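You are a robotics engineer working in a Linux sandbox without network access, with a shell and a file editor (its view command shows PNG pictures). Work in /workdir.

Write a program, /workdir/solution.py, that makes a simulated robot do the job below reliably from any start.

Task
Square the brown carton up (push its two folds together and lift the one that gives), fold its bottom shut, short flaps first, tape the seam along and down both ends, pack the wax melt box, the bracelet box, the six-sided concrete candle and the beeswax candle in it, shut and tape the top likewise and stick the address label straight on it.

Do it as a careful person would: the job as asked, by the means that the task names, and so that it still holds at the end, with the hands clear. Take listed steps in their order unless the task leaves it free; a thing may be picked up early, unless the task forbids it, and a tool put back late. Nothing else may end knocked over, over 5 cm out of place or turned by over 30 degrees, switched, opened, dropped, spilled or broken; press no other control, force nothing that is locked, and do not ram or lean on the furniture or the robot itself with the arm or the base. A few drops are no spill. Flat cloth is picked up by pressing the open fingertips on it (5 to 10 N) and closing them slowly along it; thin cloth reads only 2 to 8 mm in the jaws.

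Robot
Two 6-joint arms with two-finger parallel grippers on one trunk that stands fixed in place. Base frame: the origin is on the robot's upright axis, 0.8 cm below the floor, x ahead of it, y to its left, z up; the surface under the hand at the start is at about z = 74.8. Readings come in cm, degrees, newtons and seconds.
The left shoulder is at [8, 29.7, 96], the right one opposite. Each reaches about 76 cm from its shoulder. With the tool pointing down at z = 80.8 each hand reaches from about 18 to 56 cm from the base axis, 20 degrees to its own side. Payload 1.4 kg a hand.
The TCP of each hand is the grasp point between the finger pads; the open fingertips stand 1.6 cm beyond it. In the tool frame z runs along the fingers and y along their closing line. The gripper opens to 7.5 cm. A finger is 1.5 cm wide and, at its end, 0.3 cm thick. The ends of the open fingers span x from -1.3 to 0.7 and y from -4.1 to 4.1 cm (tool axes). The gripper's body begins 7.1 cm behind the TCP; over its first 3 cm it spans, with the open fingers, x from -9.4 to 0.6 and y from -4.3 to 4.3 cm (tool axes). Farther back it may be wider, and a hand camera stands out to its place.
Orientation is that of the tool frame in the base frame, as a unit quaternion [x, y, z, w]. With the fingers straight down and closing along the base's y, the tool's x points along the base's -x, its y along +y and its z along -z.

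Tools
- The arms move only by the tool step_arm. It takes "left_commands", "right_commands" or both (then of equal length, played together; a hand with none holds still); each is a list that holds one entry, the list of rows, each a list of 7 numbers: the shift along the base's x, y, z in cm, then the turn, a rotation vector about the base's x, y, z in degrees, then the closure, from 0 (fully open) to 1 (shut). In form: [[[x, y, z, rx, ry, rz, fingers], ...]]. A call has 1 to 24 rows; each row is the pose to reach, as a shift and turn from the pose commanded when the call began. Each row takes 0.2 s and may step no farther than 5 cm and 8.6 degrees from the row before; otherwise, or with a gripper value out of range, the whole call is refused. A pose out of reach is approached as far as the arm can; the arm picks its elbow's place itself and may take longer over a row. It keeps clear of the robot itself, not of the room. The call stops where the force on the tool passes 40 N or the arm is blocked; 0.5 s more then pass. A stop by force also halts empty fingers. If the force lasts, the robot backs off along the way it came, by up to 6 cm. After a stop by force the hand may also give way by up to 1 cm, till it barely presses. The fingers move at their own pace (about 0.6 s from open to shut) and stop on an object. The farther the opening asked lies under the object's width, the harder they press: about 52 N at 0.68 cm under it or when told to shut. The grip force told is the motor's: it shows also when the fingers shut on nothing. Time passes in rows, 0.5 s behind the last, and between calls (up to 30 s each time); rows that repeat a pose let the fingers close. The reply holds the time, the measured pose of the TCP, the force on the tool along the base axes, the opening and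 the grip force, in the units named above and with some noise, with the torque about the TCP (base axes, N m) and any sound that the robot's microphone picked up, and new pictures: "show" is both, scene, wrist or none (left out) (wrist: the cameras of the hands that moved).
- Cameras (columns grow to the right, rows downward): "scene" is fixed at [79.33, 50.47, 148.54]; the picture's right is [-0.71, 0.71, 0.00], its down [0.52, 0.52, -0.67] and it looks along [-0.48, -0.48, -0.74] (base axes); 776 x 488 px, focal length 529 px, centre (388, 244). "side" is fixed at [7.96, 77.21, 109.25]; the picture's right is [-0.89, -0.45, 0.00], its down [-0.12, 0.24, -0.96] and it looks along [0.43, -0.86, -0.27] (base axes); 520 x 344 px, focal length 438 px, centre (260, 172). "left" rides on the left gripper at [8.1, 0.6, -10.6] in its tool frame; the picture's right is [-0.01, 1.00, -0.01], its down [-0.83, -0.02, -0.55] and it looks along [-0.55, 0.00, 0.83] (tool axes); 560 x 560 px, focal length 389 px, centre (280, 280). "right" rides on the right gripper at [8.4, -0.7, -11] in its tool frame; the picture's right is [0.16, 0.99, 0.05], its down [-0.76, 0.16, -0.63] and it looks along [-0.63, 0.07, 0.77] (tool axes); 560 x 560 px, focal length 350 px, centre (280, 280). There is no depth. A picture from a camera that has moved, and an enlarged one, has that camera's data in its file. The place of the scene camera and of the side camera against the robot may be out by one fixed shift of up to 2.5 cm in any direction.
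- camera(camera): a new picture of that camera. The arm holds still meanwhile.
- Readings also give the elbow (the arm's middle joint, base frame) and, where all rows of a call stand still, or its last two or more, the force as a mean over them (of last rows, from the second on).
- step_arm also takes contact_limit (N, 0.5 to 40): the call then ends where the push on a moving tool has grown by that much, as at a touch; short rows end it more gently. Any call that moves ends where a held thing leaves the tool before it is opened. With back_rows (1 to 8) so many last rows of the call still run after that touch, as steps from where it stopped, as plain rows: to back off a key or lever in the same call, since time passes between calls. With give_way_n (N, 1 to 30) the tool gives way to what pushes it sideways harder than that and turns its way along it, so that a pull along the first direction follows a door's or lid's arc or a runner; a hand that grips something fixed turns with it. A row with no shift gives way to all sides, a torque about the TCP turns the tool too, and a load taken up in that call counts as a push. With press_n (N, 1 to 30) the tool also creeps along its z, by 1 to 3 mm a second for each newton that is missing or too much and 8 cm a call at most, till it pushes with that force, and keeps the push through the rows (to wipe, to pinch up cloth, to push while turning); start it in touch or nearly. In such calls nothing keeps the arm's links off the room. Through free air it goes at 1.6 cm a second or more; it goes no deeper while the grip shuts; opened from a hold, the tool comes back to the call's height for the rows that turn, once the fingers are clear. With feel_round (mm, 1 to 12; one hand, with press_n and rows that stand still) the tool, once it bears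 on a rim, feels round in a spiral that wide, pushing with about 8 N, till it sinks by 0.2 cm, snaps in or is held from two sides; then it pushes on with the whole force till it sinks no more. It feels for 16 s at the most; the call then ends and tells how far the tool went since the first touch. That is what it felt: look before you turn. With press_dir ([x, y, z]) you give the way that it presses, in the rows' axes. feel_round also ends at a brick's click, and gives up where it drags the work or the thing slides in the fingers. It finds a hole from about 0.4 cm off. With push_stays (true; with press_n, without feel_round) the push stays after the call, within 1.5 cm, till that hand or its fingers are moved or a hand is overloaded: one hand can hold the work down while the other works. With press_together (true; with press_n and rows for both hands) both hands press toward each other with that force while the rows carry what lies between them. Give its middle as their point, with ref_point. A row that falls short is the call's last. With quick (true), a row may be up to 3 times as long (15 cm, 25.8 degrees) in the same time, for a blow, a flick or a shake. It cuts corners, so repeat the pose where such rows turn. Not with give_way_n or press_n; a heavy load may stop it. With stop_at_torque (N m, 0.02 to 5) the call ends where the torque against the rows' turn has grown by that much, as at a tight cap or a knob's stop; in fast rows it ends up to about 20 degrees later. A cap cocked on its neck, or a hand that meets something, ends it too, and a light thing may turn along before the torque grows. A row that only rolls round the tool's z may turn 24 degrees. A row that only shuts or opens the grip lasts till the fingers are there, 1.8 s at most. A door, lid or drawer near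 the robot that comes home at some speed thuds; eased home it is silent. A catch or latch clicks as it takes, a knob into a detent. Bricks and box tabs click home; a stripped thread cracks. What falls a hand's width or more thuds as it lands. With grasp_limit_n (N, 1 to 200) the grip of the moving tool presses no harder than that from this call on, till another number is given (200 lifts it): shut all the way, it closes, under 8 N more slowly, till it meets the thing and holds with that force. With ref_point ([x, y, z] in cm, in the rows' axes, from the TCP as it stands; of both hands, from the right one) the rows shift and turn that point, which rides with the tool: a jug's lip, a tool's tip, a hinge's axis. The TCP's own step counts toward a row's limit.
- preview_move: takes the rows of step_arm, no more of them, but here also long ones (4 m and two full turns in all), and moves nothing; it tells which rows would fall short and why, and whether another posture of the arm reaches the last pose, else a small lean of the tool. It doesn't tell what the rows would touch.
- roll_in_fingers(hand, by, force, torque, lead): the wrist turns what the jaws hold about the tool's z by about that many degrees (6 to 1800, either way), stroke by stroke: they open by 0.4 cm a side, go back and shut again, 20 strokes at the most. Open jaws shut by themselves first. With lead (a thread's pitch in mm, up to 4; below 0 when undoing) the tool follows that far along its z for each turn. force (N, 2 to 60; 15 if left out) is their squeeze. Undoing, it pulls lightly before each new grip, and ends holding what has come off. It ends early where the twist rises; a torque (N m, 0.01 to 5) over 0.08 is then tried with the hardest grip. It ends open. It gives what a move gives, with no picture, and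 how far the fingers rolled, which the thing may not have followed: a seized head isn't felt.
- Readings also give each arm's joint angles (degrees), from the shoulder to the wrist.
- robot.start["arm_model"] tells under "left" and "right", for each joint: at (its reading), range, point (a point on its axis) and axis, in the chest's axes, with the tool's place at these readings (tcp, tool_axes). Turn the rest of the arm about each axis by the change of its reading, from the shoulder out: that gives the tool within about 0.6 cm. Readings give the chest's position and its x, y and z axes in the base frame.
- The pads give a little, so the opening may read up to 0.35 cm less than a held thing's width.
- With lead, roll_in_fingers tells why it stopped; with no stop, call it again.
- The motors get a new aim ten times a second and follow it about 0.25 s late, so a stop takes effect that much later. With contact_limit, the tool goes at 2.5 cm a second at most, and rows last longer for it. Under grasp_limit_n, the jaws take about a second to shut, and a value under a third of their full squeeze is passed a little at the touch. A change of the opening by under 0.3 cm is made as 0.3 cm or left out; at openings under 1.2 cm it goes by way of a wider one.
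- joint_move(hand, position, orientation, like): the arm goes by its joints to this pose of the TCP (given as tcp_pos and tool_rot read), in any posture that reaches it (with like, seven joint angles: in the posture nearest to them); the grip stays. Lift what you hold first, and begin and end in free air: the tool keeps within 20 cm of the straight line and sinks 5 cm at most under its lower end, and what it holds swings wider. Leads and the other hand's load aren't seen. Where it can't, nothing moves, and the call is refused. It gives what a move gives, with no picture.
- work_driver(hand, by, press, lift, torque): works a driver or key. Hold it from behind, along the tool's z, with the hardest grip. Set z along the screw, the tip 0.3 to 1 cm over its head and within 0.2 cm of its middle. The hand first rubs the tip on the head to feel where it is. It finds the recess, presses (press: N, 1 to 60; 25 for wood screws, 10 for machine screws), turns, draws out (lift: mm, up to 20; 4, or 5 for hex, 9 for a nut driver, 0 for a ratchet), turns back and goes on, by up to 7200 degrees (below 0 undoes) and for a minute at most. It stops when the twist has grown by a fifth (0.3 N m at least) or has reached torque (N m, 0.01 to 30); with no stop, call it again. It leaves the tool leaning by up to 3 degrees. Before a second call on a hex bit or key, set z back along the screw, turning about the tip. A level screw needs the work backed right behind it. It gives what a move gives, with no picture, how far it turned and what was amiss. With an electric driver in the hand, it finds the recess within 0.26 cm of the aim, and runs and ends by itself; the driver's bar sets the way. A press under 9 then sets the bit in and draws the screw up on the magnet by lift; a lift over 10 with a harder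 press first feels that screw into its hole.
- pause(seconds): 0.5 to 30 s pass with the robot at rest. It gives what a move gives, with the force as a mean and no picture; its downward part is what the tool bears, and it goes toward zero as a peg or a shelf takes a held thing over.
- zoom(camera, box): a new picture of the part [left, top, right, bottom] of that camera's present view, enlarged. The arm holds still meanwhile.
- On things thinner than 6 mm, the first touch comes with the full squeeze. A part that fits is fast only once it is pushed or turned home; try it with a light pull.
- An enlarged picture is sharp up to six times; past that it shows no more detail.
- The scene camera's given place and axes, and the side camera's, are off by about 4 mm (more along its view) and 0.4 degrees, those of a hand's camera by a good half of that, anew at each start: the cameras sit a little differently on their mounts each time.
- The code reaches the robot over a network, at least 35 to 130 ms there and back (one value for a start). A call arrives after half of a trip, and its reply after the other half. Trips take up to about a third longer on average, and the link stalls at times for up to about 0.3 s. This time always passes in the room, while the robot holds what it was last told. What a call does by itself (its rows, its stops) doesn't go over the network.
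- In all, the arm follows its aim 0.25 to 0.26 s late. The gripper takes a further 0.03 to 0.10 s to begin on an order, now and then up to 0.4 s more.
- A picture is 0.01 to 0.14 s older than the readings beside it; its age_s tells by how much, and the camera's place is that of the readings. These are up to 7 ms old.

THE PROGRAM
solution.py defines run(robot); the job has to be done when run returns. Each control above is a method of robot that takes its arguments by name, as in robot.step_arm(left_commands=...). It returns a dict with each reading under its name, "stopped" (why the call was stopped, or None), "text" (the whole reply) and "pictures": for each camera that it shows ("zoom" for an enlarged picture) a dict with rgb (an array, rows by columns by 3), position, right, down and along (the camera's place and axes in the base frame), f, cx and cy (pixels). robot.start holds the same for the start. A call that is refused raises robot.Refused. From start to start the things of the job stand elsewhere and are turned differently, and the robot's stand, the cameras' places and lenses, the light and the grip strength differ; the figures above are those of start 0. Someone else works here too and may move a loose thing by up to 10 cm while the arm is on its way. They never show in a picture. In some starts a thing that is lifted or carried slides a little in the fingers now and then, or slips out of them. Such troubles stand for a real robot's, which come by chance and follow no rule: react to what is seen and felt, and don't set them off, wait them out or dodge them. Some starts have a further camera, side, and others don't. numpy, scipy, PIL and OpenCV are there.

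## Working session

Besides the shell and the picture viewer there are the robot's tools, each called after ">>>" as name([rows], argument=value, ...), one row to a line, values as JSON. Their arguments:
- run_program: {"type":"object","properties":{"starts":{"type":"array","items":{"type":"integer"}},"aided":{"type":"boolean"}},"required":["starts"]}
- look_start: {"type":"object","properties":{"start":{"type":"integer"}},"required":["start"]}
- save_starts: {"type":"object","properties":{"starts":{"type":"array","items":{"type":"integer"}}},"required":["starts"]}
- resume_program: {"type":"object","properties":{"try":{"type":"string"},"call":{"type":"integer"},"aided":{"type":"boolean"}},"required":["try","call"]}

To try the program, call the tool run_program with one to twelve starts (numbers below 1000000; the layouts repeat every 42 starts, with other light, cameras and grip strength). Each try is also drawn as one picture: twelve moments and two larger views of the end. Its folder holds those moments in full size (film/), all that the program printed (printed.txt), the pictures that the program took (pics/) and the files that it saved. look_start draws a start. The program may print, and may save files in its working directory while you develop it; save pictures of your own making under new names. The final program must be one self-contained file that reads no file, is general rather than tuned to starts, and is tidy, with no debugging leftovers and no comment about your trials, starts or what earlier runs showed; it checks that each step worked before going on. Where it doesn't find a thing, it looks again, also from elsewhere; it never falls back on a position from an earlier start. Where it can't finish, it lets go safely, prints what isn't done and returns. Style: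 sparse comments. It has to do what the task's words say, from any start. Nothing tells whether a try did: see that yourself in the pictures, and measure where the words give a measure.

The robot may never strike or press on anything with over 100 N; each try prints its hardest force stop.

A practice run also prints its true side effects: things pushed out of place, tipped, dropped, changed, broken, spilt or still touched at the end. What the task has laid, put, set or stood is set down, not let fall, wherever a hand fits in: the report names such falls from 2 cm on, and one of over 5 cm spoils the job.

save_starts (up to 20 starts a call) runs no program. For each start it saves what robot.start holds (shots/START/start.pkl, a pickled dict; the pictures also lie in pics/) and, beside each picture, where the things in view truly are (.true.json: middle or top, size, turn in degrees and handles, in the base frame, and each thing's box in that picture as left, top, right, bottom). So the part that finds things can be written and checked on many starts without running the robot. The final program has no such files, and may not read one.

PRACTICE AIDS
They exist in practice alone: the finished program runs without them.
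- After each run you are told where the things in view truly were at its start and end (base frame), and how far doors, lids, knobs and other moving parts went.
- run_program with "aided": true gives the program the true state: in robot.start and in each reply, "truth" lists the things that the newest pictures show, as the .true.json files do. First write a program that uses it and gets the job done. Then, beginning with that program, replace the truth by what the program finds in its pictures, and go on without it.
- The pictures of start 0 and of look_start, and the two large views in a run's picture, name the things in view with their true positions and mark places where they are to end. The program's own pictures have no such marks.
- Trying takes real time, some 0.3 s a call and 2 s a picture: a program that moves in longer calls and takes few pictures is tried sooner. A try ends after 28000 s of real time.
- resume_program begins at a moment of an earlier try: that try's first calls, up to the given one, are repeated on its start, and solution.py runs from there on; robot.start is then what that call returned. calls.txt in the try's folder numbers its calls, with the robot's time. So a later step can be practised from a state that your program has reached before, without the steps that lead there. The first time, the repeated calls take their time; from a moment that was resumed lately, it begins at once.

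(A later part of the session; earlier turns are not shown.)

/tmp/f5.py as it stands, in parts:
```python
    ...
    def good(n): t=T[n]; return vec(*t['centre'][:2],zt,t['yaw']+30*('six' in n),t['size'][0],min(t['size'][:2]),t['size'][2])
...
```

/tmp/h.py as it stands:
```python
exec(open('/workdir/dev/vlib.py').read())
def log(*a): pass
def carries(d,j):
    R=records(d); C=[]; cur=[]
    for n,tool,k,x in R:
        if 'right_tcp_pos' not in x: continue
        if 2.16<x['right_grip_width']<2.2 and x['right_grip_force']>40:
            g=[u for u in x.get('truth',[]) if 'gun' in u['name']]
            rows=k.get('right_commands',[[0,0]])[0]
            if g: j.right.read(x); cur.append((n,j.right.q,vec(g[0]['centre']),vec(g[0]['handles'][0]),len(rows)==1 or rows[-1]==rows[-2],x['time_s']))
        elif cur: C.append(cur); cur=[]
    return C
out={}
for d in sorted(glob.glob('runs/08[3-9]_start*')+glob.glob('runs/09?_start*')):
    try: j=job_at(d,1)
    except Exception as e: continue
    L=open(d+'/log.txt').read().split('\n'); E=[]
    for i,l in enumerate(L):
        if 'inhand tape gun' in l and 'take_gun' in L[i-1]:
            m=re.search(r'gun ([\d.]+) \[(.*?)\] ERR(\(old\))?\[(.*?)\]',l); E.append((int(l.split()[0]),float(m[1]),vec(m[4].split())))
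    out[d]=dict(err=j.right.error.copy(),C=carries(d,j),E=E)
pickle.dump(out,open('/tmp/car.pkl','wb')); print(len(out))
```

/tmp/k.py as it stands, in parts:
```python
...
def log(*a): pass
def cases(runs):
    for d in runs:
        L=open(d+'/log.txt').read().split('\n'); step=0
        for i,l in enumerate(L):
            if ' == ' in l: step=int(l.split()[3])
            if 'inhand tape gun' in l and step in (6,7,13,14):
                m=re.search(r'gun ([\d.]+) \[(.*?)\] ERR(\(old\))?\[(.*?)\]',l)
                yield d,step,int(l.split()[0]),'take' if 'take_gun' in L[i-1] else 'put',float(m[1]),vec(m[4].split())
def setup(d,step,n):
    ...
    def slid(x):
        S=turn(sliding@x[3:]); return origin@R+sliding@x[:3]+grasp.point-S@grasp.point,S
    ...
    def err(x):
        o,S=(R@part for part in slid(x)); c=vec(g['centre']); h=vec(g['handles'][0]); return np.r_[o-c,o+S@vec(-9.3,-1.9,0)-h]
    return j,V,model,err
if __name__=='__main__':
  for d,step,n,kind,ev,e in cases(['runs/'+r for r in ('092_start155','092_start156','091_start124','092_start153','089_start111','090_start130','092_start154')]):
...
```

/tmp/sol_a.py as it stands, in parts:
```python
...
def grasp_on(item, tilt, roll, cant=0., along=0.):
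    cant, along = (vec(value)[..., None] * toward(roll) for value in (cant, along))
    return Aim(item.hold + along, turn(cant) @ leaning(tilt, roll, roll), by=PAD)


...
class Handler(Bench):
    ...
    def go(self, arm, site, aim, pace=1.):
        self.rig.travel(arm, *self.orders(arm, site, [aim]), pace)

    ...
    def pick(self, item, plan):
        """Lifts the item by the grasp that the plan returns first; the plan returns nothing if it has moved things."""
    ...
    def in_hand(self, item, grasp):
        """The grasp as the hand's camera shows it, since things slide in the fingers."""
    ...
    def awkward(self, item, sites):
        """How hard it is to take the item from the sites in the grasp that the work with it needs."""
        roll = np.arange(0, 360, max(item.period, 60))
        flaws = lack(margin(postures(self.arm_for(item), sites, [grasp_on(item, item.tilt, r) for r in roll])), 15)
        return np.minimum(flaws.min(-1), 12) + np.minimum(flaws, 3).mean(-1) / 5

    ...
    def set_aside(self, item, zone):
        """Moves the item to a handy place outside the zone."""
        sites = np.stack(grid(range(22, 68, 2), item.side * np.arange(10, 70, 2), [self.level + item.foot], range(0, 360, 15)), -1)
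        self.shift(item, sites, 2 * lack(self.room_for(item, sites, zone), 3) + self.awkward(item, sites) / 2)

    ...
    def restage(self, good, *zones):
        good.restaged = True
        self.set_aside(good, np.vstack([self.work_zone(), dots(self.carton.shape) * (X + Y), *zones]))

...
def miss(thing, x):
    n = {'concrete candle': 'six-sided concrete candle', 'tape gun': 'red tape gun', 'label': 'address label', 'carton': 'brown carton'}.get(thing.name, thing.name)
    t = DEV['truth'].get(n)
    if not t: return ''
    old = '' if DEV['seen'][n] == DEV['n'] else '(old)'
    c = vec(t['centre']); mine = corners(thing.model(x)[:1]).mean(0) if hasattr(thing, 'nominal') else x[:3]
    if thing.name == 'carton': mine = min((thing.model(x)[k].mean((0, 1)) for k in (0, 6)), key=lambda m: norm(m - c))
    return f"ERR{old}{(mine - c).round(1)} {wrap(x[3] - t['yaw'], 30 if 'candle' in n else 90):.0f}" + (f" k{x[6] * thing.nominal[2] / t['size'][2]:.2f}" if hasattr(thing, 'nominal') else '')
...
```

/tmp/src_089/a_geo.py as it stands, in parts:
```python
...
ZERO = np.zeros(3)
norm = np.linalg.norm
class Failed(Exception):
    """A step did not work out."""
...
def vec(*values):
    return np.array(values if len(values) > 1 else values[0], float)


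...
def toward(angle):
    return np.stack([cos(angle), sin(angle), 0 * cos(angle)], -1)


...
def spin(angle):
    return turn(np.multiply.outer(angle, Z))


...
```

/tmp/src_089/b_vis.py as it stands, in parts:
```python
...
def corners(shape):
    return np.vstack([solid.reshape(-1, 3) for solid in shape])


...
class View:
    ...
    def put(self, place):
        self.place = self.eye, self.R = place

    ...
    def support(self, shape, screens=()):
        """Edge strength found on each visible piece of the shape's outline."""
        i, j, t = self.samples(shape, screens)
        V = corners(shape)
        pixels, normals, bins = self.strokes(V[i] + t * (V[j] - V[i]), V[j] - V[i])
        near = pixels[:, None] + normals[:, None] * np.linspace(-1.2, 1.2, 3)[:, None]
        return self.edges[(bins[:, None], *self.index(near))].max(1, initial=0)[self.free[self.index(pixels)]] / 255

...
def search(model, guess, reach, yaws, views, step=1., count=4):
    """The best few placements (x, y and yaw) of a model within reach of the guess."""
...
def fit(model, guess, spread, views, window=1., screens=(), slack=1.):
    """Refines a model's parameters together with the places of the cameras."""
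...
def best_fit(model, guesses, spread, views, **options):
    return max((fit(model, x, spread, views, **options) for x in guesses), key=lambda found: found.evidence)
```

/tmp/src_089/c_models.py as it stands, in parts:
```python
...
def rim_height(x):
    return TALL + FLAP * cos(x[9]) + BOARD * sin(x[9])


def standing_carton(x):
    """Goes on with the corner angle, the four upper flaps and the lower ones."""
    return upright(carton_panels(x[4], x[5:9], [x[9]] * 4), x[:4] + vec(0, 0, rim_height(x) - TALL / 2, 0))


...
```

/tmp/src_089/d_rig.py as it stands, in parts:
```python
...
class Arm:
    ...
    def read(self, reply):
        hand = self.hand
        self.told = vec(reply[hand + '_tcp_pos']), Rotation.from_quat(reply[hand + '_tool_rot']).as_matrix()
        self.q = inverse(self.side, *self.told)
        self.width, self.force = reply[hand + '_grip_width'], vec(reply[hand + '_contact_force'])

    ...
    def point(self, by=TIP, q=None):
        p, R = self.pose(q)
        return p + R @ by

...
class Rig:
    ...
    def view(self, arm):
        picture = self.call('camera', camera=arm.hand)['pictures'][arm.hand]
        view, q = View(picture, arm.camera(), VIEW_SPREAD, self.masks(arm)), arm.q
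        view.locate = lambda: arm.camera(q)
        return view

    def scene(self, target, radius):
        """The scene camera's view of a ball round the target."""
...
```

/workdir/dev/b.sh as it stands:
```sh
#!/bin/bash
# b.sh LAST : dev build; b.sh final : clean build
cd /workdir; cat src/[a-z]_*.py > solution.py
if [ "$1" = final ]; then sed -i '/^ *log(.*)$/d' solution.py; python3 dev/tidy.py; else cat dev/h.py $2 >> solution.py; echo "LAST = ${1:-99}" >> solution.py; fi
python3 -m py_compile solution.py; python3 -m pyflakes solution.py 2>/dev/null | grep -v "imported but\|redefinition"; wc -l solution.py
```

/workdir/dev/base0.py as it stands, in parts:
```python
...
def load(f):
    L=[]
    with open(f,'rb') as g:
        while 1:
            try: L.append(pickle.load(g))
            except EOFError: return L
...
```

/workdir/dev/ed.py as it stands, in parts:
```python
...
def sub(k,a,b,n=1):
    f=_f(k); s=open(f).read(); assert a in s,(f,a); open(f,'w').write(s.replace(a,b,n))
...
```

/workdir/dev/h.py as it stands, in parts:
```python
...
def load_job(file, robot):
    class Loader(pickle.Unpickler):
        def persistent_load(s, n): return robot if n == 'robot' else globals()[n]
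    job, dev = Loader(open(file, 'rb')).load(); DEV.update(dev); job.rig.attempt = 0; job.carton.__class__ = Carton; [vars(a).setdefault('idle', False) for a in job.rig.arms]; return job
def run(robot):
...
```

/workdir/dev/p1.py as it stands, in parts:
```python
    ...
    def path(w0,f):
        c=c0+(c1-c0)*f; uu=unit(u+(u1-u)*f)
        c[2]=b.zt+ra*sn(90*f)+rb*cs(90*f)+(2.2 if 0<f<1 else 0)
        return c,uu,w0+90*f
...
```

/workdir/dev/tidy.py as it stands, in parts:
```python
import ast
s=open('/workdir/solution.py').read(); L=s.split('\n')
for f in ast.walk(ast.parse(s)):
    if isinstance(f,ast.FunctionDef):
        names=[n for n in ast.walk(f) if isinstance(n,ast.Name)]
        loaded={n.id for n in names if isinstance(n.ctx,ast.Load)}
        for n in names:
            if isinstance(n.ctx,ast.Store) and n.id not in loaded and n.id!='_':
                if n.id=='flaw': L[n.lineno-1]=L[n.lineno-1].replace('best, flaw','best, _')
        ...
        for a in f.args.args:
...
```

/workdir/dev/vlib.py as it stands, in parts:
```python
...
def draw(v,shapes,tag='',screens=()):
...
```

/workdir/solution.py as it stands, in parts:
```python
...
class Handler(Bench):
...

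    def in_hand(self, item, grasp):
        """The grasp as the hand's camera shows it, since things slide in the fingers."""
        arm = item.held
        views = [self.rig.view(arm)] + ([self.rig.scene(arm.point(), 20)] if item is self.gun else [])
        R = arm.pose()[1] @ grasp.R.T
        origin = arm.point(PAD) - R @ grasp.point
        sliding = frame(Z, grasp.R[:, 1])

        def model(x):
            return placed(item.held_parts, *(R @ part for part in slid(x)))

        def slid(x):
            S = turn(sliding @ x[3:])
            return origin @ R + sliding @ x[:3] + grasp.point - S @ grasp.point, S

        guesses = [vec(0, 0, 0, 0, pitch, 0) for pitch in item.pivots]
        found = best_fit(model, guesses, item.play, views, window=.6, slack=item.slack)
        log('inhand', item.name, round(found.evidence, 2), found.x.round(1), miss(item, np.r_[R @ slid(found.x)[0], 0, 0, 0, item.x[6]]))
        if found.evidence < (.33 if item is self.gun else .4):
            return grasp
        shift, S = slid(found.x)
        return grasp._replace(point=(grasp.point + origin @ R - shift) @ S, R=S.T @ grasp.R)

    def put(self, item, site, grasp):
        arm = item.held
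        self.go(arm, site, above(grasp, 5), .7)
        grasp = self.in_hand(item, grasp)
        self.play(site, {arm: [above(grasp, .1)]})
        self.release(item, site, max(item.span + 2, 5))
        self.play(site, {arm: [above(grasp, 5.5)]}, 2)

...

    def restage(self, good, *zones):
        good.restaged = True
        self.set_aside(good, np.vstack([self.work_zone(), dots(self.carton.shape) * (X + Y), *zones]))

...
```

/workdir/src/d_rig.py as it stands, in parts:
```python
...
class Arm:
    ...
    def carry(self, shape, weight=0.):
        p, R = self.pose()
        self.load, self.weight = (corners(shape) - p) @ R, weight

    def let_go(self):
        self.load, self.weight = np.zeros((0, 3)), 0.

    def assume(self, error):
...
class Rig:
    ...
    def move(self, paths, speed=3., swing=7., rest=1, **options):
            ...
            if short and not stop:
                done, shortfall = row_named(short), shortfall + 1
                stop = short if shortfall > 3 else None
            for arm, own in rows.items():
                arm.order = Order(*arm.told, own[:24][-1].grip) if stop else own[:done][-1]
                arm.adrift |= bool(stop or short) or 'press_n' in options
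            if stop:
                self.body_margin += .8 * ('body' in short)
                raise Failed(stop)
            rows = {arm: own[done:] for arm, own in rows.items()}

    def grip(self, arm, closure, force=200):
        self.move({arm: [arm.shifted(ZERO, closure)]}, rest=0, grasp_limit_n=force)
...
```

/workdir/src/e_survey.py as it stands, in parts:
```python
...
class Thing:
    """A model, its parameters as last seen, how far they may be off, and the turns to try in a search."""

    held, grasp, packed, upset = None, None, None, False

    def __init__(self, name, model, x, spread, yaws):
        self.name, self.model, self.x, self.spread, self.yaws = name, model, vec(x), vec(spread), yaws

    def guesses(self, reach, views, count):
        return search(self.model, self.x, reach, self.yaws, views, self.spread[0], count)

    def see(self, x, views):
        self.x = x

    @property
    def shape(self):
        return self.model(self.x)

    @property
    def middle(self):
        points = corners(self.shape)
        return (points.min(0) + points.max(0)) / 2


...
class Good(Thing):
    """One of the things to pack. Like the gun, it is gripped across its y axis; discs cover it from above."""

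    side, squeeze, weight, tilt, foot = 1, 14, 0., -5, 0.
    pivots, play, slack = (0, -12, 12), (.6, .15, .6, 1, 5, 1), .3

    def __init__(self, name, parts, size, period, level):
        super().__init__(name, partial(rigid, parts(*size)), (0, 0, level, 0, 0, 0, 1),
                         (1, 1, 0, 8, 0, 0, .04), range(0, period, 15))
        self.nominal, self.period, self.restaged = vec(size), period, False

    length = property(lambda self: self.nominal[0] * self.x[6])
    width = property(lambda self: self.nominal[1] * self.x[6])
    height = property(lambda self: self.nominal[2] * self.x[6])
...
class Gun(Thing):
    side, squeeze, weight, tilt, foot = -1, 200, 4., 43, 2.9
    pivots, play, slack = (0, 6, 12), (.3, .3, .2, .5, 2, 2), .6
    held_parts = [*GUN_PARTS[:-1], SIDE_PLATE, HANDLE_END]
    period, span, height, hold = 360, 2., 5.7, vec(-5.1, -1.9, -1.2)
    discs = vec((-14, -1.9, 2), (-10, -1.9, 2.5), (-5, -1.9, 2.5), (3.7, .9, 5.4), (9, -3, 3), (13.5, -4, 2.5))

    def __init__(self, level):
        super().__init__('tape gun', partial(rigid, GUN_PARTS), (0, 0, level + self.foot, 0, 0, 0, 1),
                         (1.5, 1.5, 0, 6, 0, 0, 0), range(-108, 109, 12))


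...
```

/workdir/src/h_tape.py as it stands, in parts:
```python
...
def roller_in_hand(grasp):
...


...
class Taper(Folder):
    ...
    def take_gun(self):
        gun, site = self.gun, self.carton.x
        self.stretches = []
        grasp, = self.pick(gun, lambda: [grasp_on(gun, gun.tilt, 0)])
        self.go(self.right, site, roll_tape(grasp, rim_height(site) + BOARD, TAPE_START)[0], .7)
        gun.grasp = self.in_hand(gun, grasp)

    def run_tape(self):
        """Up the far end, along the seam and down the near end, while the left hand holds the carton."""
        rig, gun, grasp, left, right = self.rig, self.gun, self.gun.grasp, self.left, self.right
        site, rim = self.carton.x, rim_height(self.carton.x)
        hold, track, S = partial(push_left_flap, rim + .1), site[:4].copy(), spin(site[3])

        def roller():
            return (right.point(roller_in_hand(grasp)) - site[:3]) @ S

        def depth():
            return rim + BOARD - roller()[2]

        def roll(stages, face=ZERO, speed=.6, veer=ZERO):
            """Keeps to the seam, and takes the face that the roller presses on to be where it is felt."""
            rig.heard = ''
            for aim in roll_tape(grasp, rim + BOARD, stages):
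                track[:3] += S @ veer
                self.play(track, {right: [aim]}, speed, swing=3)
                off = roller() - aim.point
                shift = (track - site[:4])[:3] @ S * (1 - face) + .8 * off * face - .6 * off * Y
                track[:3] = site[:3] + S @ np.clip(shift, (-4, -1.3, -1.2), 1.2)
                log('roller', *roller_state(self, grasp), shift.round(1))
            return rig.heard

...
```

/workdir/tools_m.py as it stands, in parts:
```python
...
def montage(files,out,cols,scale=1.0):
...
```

```bash
cd /workdir && sed -n '/^def standing_carton/,/^def tumbl/p' src/c_models.py; sed -n '/    def watch(self/,/^    def [a-z_]*(self/p' src/g_carton.py; cat > /tmp/m.py <<'E'
__name__='x'
exec(open('/tmp/k.py').read())
out=[]
runs=sorted(glob.glob('runs/08[3-9]_start*')+glob.glob('runs/09?_start*'))[int(sys.argv[1])::2]
for d,step,n,kind,ev,e in cases([r for r in runs if os.path.exists(r+'/log.txt')]):
    if step not in (6,13) or kind!='take': continue
    try: j,V,model,err=setup(d,step,n)
    except Exception as ex: print(d,ex); continue
    L=[l for l in open(d+'/log.txt') if ' roller ' in l and n<int(l.split()[0])<n+4]
    if not L: continue
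    m=re.search(r'roller \[(.*?)\].*true \[(.*?)\]',L[0]); off=vec(m[1].split())-vec(m[2].split())
    for v in V: v.locate=None
    out.append(dict(d=d,n=n,V=V,x=j.carton.x,off=off,q=j.right.q,error=j.right.error,step=step))
pickle.dump(out,open(f'/tmp/takes{sys.argv[1]}.pkl','wb')); print(len(out))
E
python3 /tmp/m.py 0 & python3 /tmp/m.py 1; wait
```

```text
def standing_carton(x):
    """Goes on with the corner angle, the four upper flaps and the lower ones."""
    return upright(carton_panels(x[4], x[5:9], [x[9]] * 4), x[:4] + vec(0, 0, rim_height(x) - TALL / 2, 0))


def tumbled(points, pitch):
    def watch(self, *arms):
        """Measures the standing carton's place and flaps."""
        carton, rig = self.carton, self.rig
        target, best = carton.x[:3] + rim_height(carton.x) * Z, Fit(0, None, None)
        views = [rig.look(arm, target, 32, 50) for arm in arms] + [rig.scene(carton.middle, 22)]
        spread, enough = (TAPED_SPREAD, .32) if self.taped else (STANDING_SPREAD, .4)
        loose = range(4) if arms and not self.taped else ()
        for reach, yaws in ((0, ()), (14, range(-24, 25, 6)), (21, range(-90, 90, 8))):
            guesses = search(standing_carton, carton.x, reach, yaws, views, 1.5, 3) if reach else [carton.x]
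            _, x, places = best_fit(standing_carton, guesses, spread, views, window=1.5)
            for view, place in zip(views, places):
                view.eye, view.R = place
            for flap in loose:
                options = [np.r_[x[:5 + flap], angle, x[6 + flap:]] for angle in np.r_[x[5 + flap], -72:110:5]]
                x = max(options, key=lambda x: flap_evidence(x, flap, views) - min(abs(x - carton.x)[5 + flap], 30) / 600)
            found = fit(standing_carton, x, spread, views, .6)
            log('watch', round(found.evidence, 2), found.x.round(1), miss(carton, found.x), flaps())
            best = max(best, found, key=lambda found: found.evidence)
            if best.evidence > enough + .07:
                break
        if best.evidence < enough:
            raise Failed('the carton is not standing as it should')
        carton.x = best.x
        return views

    def bend_short_flaps(self, furthest, seconds):Traceback (most recent call last):
  File "/tmp/m.py", line 14, in <module>
    pickle.dump(out,open(f'/tmp/takes{sys.argv[1]}.pkl','wb')); print(len(out))
    ~~~~~~~~~~~^^^^^^^^^^^^^^^^^^^^^^^^^^^^^^^^^^^^^^^^^^^^^^^
_pickle.PicklingError: Can't pickle <class 'x.View'>: import of module 'x' failed
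Traceback (most recent call last):
  File "/tmp/m.py", line 14, in <module>
    pickle.dump(out,open(f'/tmp/takes{sys.argv[1]}.pkl','wb')); print(len(out))
    ~~~~~~~~~~~^^^^^^^^^^^^^^^^^^^^^^^^^^^^^^^^^^^^^^^^^^^^^^^
_pickle.PicklingError: Can't pickle <class 'x.View'>: import of module 'x' failed
```

```bash
cd /workdir && sed -i "s/^if __name__=='__main__':/if 0:/" /tmp/k.py && sed -i "/^__name__='x'/d" /tmp/m.py && (python3 /tmp/m.py 0 & python3 /tmp/m.py 1; wait) 2>&1 | tail; ls -la /tmp/takes*; cat > /tmp/n.py <<'E'
exec(open('/tmp/k.py').read())
T=pickle.load(open('/tmp/takes0.pkl','rb'))+pickle.load(open('/tmp/takes1.pkl','rb'))
R=[];ims=[]
for t in T:
    x=t['x']; S=spin(x[3]); v=t['V'][0]
    def model(s): return standing_carton(x+np.r_[S@s,np.zeros(7)])
    f=best_fit(model,[vec(a,b,0) for a in (-1.3,0,1.3) for b in (-1.3,0,1.3)],(1,1,0),[v],window=.7)
    R.append((t['d'][5:],t['step'],f.evidence,f.x,t['off'],len(v.support(model(f.x)))))
    if len(ims)<8 and (abs(t['off'][1])>1 or len(R)%40==0): ims.append(draw(v,[model(f.x)],t['d'][5:]))
montage(ims,'/tmp/o.png',4)
for r in R:
    if abs(r[4][1])>.8 or abs(r[4][1]-r[3][1])>.8: print(r[0],r[1],round(r[2],2),r[3].round(1),r[4],r[5])
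A=vec([r[3] for r in R]);B=vec([r[4] for r in R]); print(len(R),'raw',B.mean(0),B.std(0),'corrected',(B-A).mean(0),(B-A).std(0),'ev',np.percentile([r[2] for r in R],[0,10,50,90]))
E
python3 /tmp/n.py | sed 's/  */ /g'
```

```text
82
80
-rw-r--r-- 1 agent agent 1107771624 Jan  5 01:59 /tmp/takes0.pkl
-rw-r--r-- 1 agent agent 1135465905 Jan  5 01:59 /tmp/takes1.pkl
083_start87 6 0.7 [0.1 0.2 0. ] [-0.2 1.3 0.4] 84
083_start87 13 0.72 [-0.1 -0. 0. ] [0.2 0.9 0.4] 79
084_start102 6 0.6 [0.6 0. 0. ] [0.4 0.9 0.5] 73
089_start111 6 0.6 [ 1.5 -0.8 0. ] [ 1.6 -1.6 0.6] 87
089_start111 13 0.71 [ 0.4 -0.4 0. ] [ 0.8 -0.9 0.7] 97
090_start130 6 0.61 [0. 0.8 0. ] [-0.3 1.6 0.5] 97
090_start130 13 0.69 [-0.1 0.6 0. ] [-0.2 1.4 0.4] 96
091_start124 13 0.59 [0. 0.3 0. ] [-0.1 -1. 0.3] 113
092_start125 6 0.53 [0.2 0.5 0. ] [-0.2 1.1 0.5] 97
092_start156 6 0.6 [-0.2 0.1 0. ] [ 1.4 -4.3 -0.3] 80
083_start27 13 0.71 [ 0.5 -0.5 0. ] [ 0.8 -1.1 0.1] 97
084_start27 6 0.66 [ 0.9 -0.8 0. ] [ 1. -1.4 0.3] 76
084_start27 13 0.69 [ 0.4 -0.5 0. ] [ 0.7 -1.2 0.1] 98
089_start116 6 0.49 [0. 0.3 0. ] [-0.2 1. 0.3] 114
089_start116 13 0.73 [-0.1 0.1 0. ] [-0.2 1.6 0.4] 91
089_start120 6 0.51 [0.4 0.5 0. ] [0.1 0.9 0. ] 83
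090_start137 6 0.61 [ 0.3 -0. 0. ] [0.3 1. 0.3] 84
092_start153 6 0.61 [ 1.2 -0.3 0. ] [ 1.5 -2.6 0.3] 65
092_start155 13 0.71 [0.1 0.1 0. ] [ 1.5 -8. -0.3] 88
162 raw [ 0.01 -0.08 0.21] [0.42 0.89 0.24] corrected [-0.16 -0.25 0.21] [0.35 0.83 0.24] ev [0.41 0.55 0.66 0.72]
```

View /tmp/o.png

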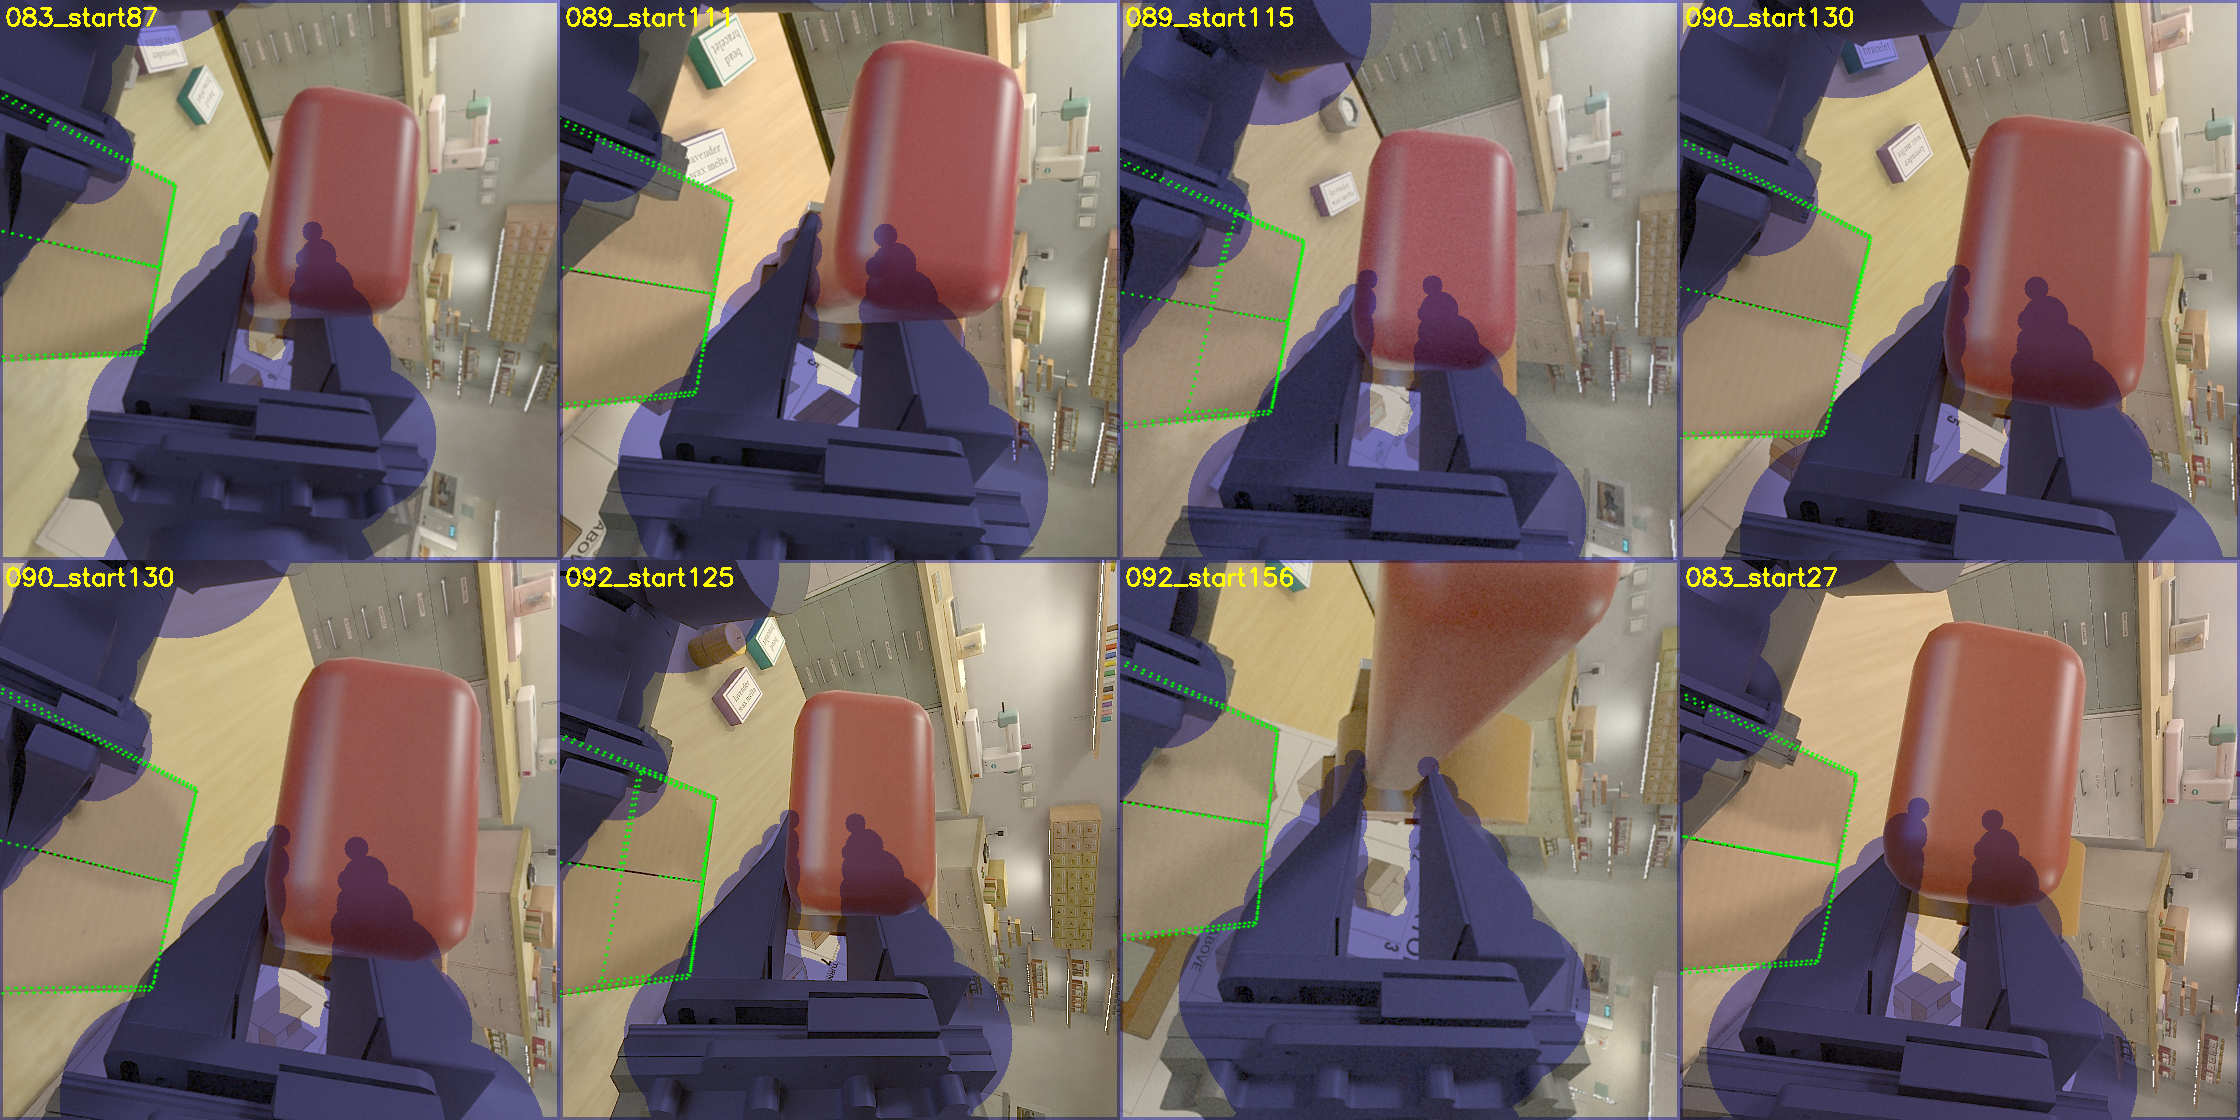

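```bash
cd /workdir && cat > /tmp/n.py <<'E'
exec(open('/tmp/k.py').read())
T=pickle.load(open('/tmp/takes0.pkl','rb'))+pickle.load(open('/tmp/takes1.pkl','rb'))
T=[t for t in T if abs(t['off'][1])<3 and not (t['d'].endswith('124') and t['step']==13)]
B=vec([t['off'] for t in T]); print('raw',B.mean(0),B.std(0),np.sort(B[:,1])[[0,1,2,3,4,-5,-4,-3,-2,-1]])
for name,sp,use in (('xy',(1.5,1.5,0),1),('xyz',(1.5,1.5,.5),1),('both',(1.5,1.5,.5),2)):
  A=[]
  for t in T:
    x=t['x']; S=spin(x[3])
    def model(s): return standing_carton(x+np.r_[S@s,np.zeros(7)])
    f=fit(model,ZERO,sp,t['V'][:use],window=1.2); A.append(np.r_[f.x,f.evidence])
  A=vec(A); M=np.c_[np.ones(len(A)),A[:,:3]]; co=np.linalg.lstsq(M,B[:,1],rcond=None)[0]; r=B[:,1]-A[:,1]
  print(name,A.mean(0),A.std(0),A[:,3].min(),'| gain1',r.mean().round(2),r.std().round(2),np.sort(r)[[0,1,2,3,4,-5,-4,-3,-2,-1]],'| fit',co,(B[:,1]-M@co).std().round(2))
E
python3 /tmp/n.py | sed 's/  */ /g'
```

```text
raw [-0. 0.01 0.22] [0.4 0.53 0.24] [-2.6 -1.6 -1.4 -1.2 -1.1 1.1 1.3 1.4 1.6 1.6]
xy [0.21 0.18 0. 0.63] [0.28 0.25 0. 0.07] 0.41027596223674656 | gain1 -0.17 0.44 [-2.32 -0.81 -0.77 -0.76 -0.74 0.97 0.99 1.07 1.14 1.5 ] | fit [-0.17 -0.13 1.17 0. ] 0.43
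xyz [0.12 0.18 0.13 0.64] [0.28 0.25 0.12 0.07] 0.42169512966476913 | gain1 -0.17 0.44 [-2.32 -0.79 -0.78 -0.75 -0.75 0.95 0.99 1.07 1.14 1.51] | fit [-0.21 -0.18 1.1 0.34] 0.43
both [0.02 0.22 0.07 0.55] [0.17 0.2 0.16 0.06] 0.4040205981382452 | gain1 -0.21 0.47 [-2.42 -1.2 -1.17 -1.11 -1.02 0.93 1. 1.04 1.11 1.36] | fit [-0.21 -0.01 1.19 -0.7 ] 0.45
```

```bash
cd /workdir && rm /tmp/takes?.pkl; cp -r src /tmp/src_092; cat > /tmp/p.py <<'E'
exec(open('/tmp/k.py').read())
runs=sorted(glob.glob('runs/08[3-9]_start*')+glob.glob('runs/09?_start*'))[int(sys.argv[1])::2]
N=0
for d,step,n,kind,ev,e in cases([r for r in runs if os.path.exists(r+'/log.txt')]):
    if kind!='put': continue
    try: j,V,model,err=setup(d,step,n)
    except Exception as ex: continue
    N+=1
    F=[fit(model,vec(0,0,-s,0,p,0),Gun.play,V,window=.6,slack=.6) for s in (0,1.6,2.8) for p in (0,6,12)]
    a=max((f for f in F if f.x[2]>-1),key=lambda f:f.evidence); b=max((f for f in F if f.x[2]<=-1),key=lambda f:f.evidence)
    if b.evidence>a.evidence: print(d[5:],n,round(a.evidence,2),err(a.x)[2].round(1),round(b.evidence,2),b.x[[2,4]].round(1),err(b.x)[2].round(1))
print(N)
E
(python3 /tmp/p.py 0 & python3 /tmp/p.py 1; wait)
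```

```text
86
091_start124 549 0.33 1.4 0.54 [-1.8  7.6] 0.2
092_start149 535 0.31 1.0 0.46 [-1.6  5.8] -1.2
87
```

```bash
cd /workdir && cat > /tmp/ed1.py <<'E'
exec(open('/workdir/dev/ed.py').read())
sub('d','''        self.load, self.weight = (corners(shape) - p) @ R, weight
''','''        self.load, self.weight, self.gripped = (corners(shape) - p) @ R, weight, self.width
''')
sub('d','''        self.load, self.weight = np.zeros((0, 3)), 0.
''','''        self.load, self.weight, self.gripped = np.zeros((0, 3)), 0., 0.
''')
sub('d','''                raise Failed(stop)
''','''                raise Failed(stop)
            if any(arm.width < arm.gripped - 1.5 for arm in self.arms):
                raise Failed('a held thing has left the fingers')
''')
sub('e','''    pivots, play, slack = (0, -12, 12), (.6, .15, .6, 1, 5, 1), .3
''','''    drops, pivots, play, slack = [0], (0, -12, 12), (.6, .15, .6, 1, 5, 1), .3
''')
sub('e','''    pivots, play, slack = (0, 6, 12), (.3, .3, .2, .5, 2, 2), .6
''','''    drops, pivots, play, slack = (0, 1.6, 2.8), (0, 6, 12), (.3, .3, .2, .5, 2, 2), .6
''')
sub('e','''    held, grasp, packed, upset = None, None, None, False
''','''    held, grasp, packed, upset, restaged = None, None, None, False, False
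''')
sub('e','''self.nominal, self.period, self.restaged = vec(size), period, False''','''self.nominal, self.period = vec(size), period''')
sub('f','''    def in_hand(self, item, grasp):''','''    def in_hand(self, item, grasp, drops=(0,)):''')
sub('f','''        guesses = [vec(0, 0, 0, 0, pitch, 0) for pitch in item.pivots]
        found = best_fit(model, guesses, item.play, views, window=.6, slack=item.slack)
        log('inhand', item.name, round(found.evidence, 2), found.x.round(1), miss(item, np.r_[R @ slid(found.x)[0], 0, 0, 0, item.x[6]]))
        if found.evidence < (.33 if item is self.gun else .4):
            return grasp
        shift, S = slid(found.x)
        return grasp._replace(point=(grasp.point + origin @ R - shift) @ S, R=S.T @ grasp.R)
''','''        guesses = [vec(0, 0, -drop, 0, pitch, 0) for drop in drops for pitch in item.pivots]
        for views, enough in sources:
            found = best_fit(model, guesses, item.play, views, window=.6, slack=item.slack)
            log('inhand', item.name, round(found.evidence, 2), found.x.round(1), miss(item, np.r_[R @ slid(found.x)[0], 0, 0, 0, item.x[6]]))
            if found.evidence > enough:
                shift, S = slid(found.x)
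                return grasp._replace(point=(grasp.point + origin @ R - shift) @ S, R=S.T @ grasp.R)
        return grasp
''')
sub('f','''        views = [self.rig.view(arm)] + ([self.rig.scene(arm.point(), 20)] if item is self.gun else [])
''','''        close = [self.rig.view(arm)]
        sources = [(close + [self.rig.scene(arm.point(), 20)], .33), (close, .45)] if item is self.gun else [(close, .4)]
''')
sub('f','''        grasp = self.in_hand(item, grasp)
''','''        grasp = self.in_hand(item, grasp, item.drops)
''')
sub('f','''    def restage(self, good, *zones):
        good.restaged = True
        self.set_aside(good, ''','''    def restage(self, item, *zones):
        item.restaged = True
        self.set_aside(item, ''')
sub('h','''        gun, site = self.gun, self.carton.x
        self.stretches = []
        grasp, = self.pick(gun, lambda: [grasp_on(gun, gun.tilt, 0)])
        self.go(self.right, site,''','''        """Takes it anew if it has slid in the fingers on being lifted."""
        gun, site, right, grasp = self.gun, self.carton.x, self.right, grasp_on(self.gun, self.gun.tilt, 0)
        self.stretches, gun.restaged = [], False
        for last_try in (False, False, True):
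            self.pick(gun, lambda: [grasp] if gun.restaged or self.awkward(gun, gun.x) < 3 else self.restage(gun))
            held = self.in_hand(gun, grasp, gun.drops)
            if last_try or norm(held.point - grasp.point) < 1 and right.width > right.gripped - .025:
                break
            self.put(gun, gun.x[:4], held)
        self.go(right, site,''')
sub('h','''    def run_tape(self):''','''    def seam_from_hand(self):
        """The carton's site, moved sideways to where the taping hand's own camera shows the seam."""
        site, across = self.carton.x, toward(self.carton.x[3] + 90)
        found = fit(standing_carton, site, [1.5, 1.5] + [0] * 8, [self.rig.view(self.right)], 1.2)
        log('seam', round(found.evidence, 2), (found.x - site)[:3] @ spin(site[3]))
        return site[:4] + (found.evidence > .45) * ((found.x - site)[:3] @ across) * np.r_[across, 0]

    def run_tape(self):''')
sub('h','''        site, rim = self.carton.x, rim_height(self.carton.x)
        hold, track, S = partial(push_left_flap, rim + .1), site[:4].copy(), spin(site[3])
''','''        site, seam, rim = self.carton.x, self.seam_from_hand(), rim_height(self.carton.x)
        hold, track, S = partial(push_left_flap, rim + .1), seam.copy(), spin(site[3])
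''')
sub('h','''roller_in_hand(grasp)) - site[:3]) @ S''','''roller_in_hand(grasp)) - seam[:3]) @ S''')
sub('h','''(track - site[:4])[:3] @ S''','''(track - seam)[:3] @ S''')
sub('h','''track[:3] = site[:3] + S @''','''track[:3] = seam[:3] + S @''')
E
python3 /tmp/ed1.py; grep -n "\.carry(\|let_go\|in_hand(" src/*.py | grep -v "def \|roller_in_hand"; sed -n 108,160p src/i_pack.py
```

```text
src/d_rig.py:37:        self.let_go()
src/f_goods.py:81:        arm.carry(thing.shape, weight)
src/f_goods.py:87:        arm.let_go()
src/f_goods.py:153:        grasp = self.in_hand(item, grasp, item.drops)
src/g_carton.py:458:            self.carry(self.taping_site(rim))
src/h_tape.py:49:            held = self.in_hand(gun, grasp, gun.drops)
src/h_tape.py:54:        gun.grasp = self.in_hand(gun, grasp)
src/i_pack.py:52:        self.carry(self.packing_site())
src/i_pack.py:126:        grasp = canted(good, self.in_hand(good, grasp), lean)
src/i_pack.py:209:        arm.carry(upright([cuboid(-4, 5.7, -3.8, 3.8, 4, 8)], site))
src/i_pack.py:215:            right.let_go()
src/i_pack.py:225:        right.let_go()

    def follow_carton(self):
        for good in self.goods:
            if good.packed is not None:
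                good.x[:4] = self.carton.site_of(good.packed)

    def pack_one(self, good):
        carton, arm = self.carton, self.left
        _, grasp, lean, slot = self.pick(good, lambda: self.plan_packing(good))
        leaned, flaps = canted(good, grasp, lean), carton.x[5:]
        for _ in range(3):
            before = carton.x
            self.go(arm, carton.site_of(slot), above(leaned, OVER_FLAPS - slot[2]), .7)
            self.watch()
            carton.x[5:] = flaps
            if norm((carton.x - before)[:2]) < 1:
                break
        self.play(carton.site_of(slot), {arm: [above(leaned, 12.5 - slot[2])]}, 1.5)
        grasp = canted(good, self.in_hand(good, grasp), lean)
        found = fit(standing_carton, carton.x, STANDING_SPREAD, [self.rig.view(arm)], .8, slack=.3)
        log('refine', found.evidence, found.x - carton.x, miss(carton, found.x))
        if found.evidence > .35:
            carton.x = np.r_[found.x[:5], flaps]
        self.follow_carton()
        self.lower_into_slot(good, grasp, slot)

    def lower_into_slot(self, good, grasp, slot):
        """The low goods are drawn up to the end walls, to leave room for the tall one."""
        carton, arm = self.carton, self.left
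        site, hover, low = carton.site_of(slot), above(grasp, 11.5 - slot[2]), above(grasp, .25)
        self.play(site, {arm: [hover]})
        track = self.settle(arm, site, hover)
        self.play(track, {arm: [low]}, contact_limit=22)
        log('lag', (arm.point(PAD) - seen_from_base(site, low).point) @ spin(carton.x[3]))
        if self.short_of(arm, site, low) > .8:
            self.play(track, {arm: [hover]}, 1.5)
            raise Failed(f'the {good.name} does not get down to its place')
        tuck = np.r_[.5 * np.sign(slot[0]) * toward(carton.x[3]), 0] * (good.height < good.length)
        self.play(track + tuck, {arm: [low]})
        self.release(good, site + tuck, good.width + 1)
        good.packed = carton.slot_of(good.x)
        self.play(track, {arm: [hover]}, 1.5)
        close_view = self.rig.view(arm)
        self.play(track, {arm: [above(grasp, OVER_FLAPS - slot[2] - grasp.point[2])]}, 2)
        if not self.recognise(good, [close_view, self.rig.look(arm, good.middle, 30, 75)], 3):
            raise Failed(f'the {good.name} is not where it was set down')
        good.packed = carton.slot_of(good.x)
        log('packed', good.packed, slot)

    def pack(self):
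        self.clear_long_flaps(15)
        self.rig.stand_by(self.right)
        for good in self.goods:
```

```bash
cd /workdir && sed -i "s/\[vars(a).setdefault('idle', False) for a in job.rig.arms\]/[vars(a).setdefault(k, False) for a in job.rig.arms for k in ('idle', 'gripped')]/" dev/h.py && dev/b.sh 7 && ls runs/092_start156/ck_6* runs/092_start153/ck_6* runs/092_start155/ck_13*
```

```text
2533 solution.py
runs/092_start153/ck_6_213_435.70_49.61.pkl
runs/092_start155/ck_13_516_1037.80_47.88.pkl
runs/092_start156/ck_6_221_462.40_45.93.pkl
```

>>> resume_program(try="092_start156", call=221, aided=true)

```text
start 156: the program ran to its end; ended at 615 s after 93 calls; force stops 0; side effects: none; picture: runs/093_start156/film.png
truly, at the start (base frame, cm): brown carton middle [34.2, 6.5, 74.8], turned -74.0 degrees; wax melt box middle [33.6, 42.3, 75.9], turned 24.0 degrees; brown carton inside top [29.7, 5.2, 82.5], turned -74.0 degrees; bracelet box middle [42.3, 27.0, 76.1], turned -84.0 degrees; six-sided concrete candle middle [20.8, 41.1, 76.6], turned -131.0 degrees; beeswax candle middle [27.6, 19.0, 78.2], turned -36.0 degrees; address label middle [60.0, -30.5, 82.2], turned -82.0 degrees; brown carton back bottom flap middle [29.6, -10.4, 75.7], turned to 0.0 degrees (shut 90.0, open 0.0); brown carton front bottom flap middle [25.5, 4.0, 74.8], turned to 0.0 degrees (shut 90.0, open 0.0); brown carton left bottom flap middle [25.0, 7.0, 75.5], turned to 0.0 degrees (shut 90.0, open 0.0); brown carton right bottom flap middle [30.8, -13.2, 75.1], turned to -0.0 degrees (shut 90.0, open 0.0); brown carton back wall middle [38.4, -7.9, 75.7], turned to 178.0 degrees (shut 90.0, open 0.0); brown carton left wall middle [33.4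, 9.4, 75.5], turned to 2.0 degrees (shut 90.0, open 0.0); brown carton right wall middle [39.2, -10.8, 75.1], turned to 2.0 degrees (shut 90.0, open 0.0); brown carton left top flap middle [41.8, 11.8, 75.5], turned to 0.0 degrees (shut 90.0, open 0.0); brown carton back top flap middle [47.2, -5.4, 75.7], turned to 0.0 degrees (shut 90.0, open 0.0)
truly, at the end (base frame, cm): brown carton middle [43.5, 4.0, 87.5], turned -148.0 degrees; wax melt box middle [33.6, 42.3, 75.9], turned 24.0 degrees; brown carton inside top [47.5, -2.5, 92.3], turned -148.0 degrees; bracelet box middle [47.7, 42.0, 76.1], turned -60.0 degrees; six-sided concrete candle middle [20.8, 41.1, 76.6], turned -131.0 degrees; beeswax candle middle [28.3, 26.1, 78.2], turned -37.0 degrees; address label middle [60.0, -30.5, 82.2], turned -82.0 degrees; brown carton right bottom flap middle [41.7, -6.1, 92.1], turned to 96.2 degrees (shut 90.0, open 0.0); brown carton front bottom flap middle [45.5, 0.7, 92.8], turned to 90.7 degrees (shut 90.0, open 0.0); brown carton right wall middle [38.5, -8.2, 87.5], turned to 90.2 degrees (shut 90.0, open 0.0); brown carton back bottom flap middle [49.6, -5.8, 92.8], turned to 90.6 degrees (shut 90.0, open 0.0); brown carton left bottom flap middle [53.4, 1.1, 92.1], turned to 95.4 degrees (shut 90.0, open 0.0); brown carton back wall middle [51.6, -9.1, 87.5], turned to 89.8 degrees (shut 90.0, open 0.0); brown carton left wall middle [56.7, 3.1, 87.5], turned to 90.2 degrees (shut 90.0, open 0.0); brown carton right top flap middle [38.5, -8.1, 78.8], turned to 0.0 degrees (shut 90.0, open 0.0); brown carton front top flap middle [43.5, 4.0, 78.4], turned to 0.5 degrees (shut 90.0, open 0.0)
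truly, parts that move: brown carton back bottom flap turns from 90 (shut) to 0 (open) degrees: 0 at the start, -11.3 to 90.8 on the way, 90.6 at the end; brown carton front bottom flap turns from 90 (shut) to 0 (open) degrees: 0 at the start, 0 to 90.7 on the way, 90.7 at the end; brown carton left bottom flap turns from 90 (shut) to 0 (open) degrees: 0 at the start, 0 to 151.9 on the way, 95.4 at the end; brown carton right bottom flap turns from 90 (shut) to 0 (open) degrees: -0 at the start, -0 to 152.5 on the way, 96.2 at the end; brown carton back wall turns from 90 (shut) to 0 (open) degrees: 178 at the start, 45 to 178 on the way, 89.8 at the end; brown carton left wall turns from 90 (shut) to 0 (open) degrees: 2 at the start, 2 to 135 on the way, 90.2 at the end; brown carton right wall turns from 90 (shut) to 0 (open) degrees: 2 at the start, 2 to 135 on the way, 90.2 at the end; brown carton left top flap turns from 90 (shut) to 0 (open) degrees: 0 at the start, 0 to 2.7 on the way, 1.1 at the end
cpu 19 s, 246 MB
```

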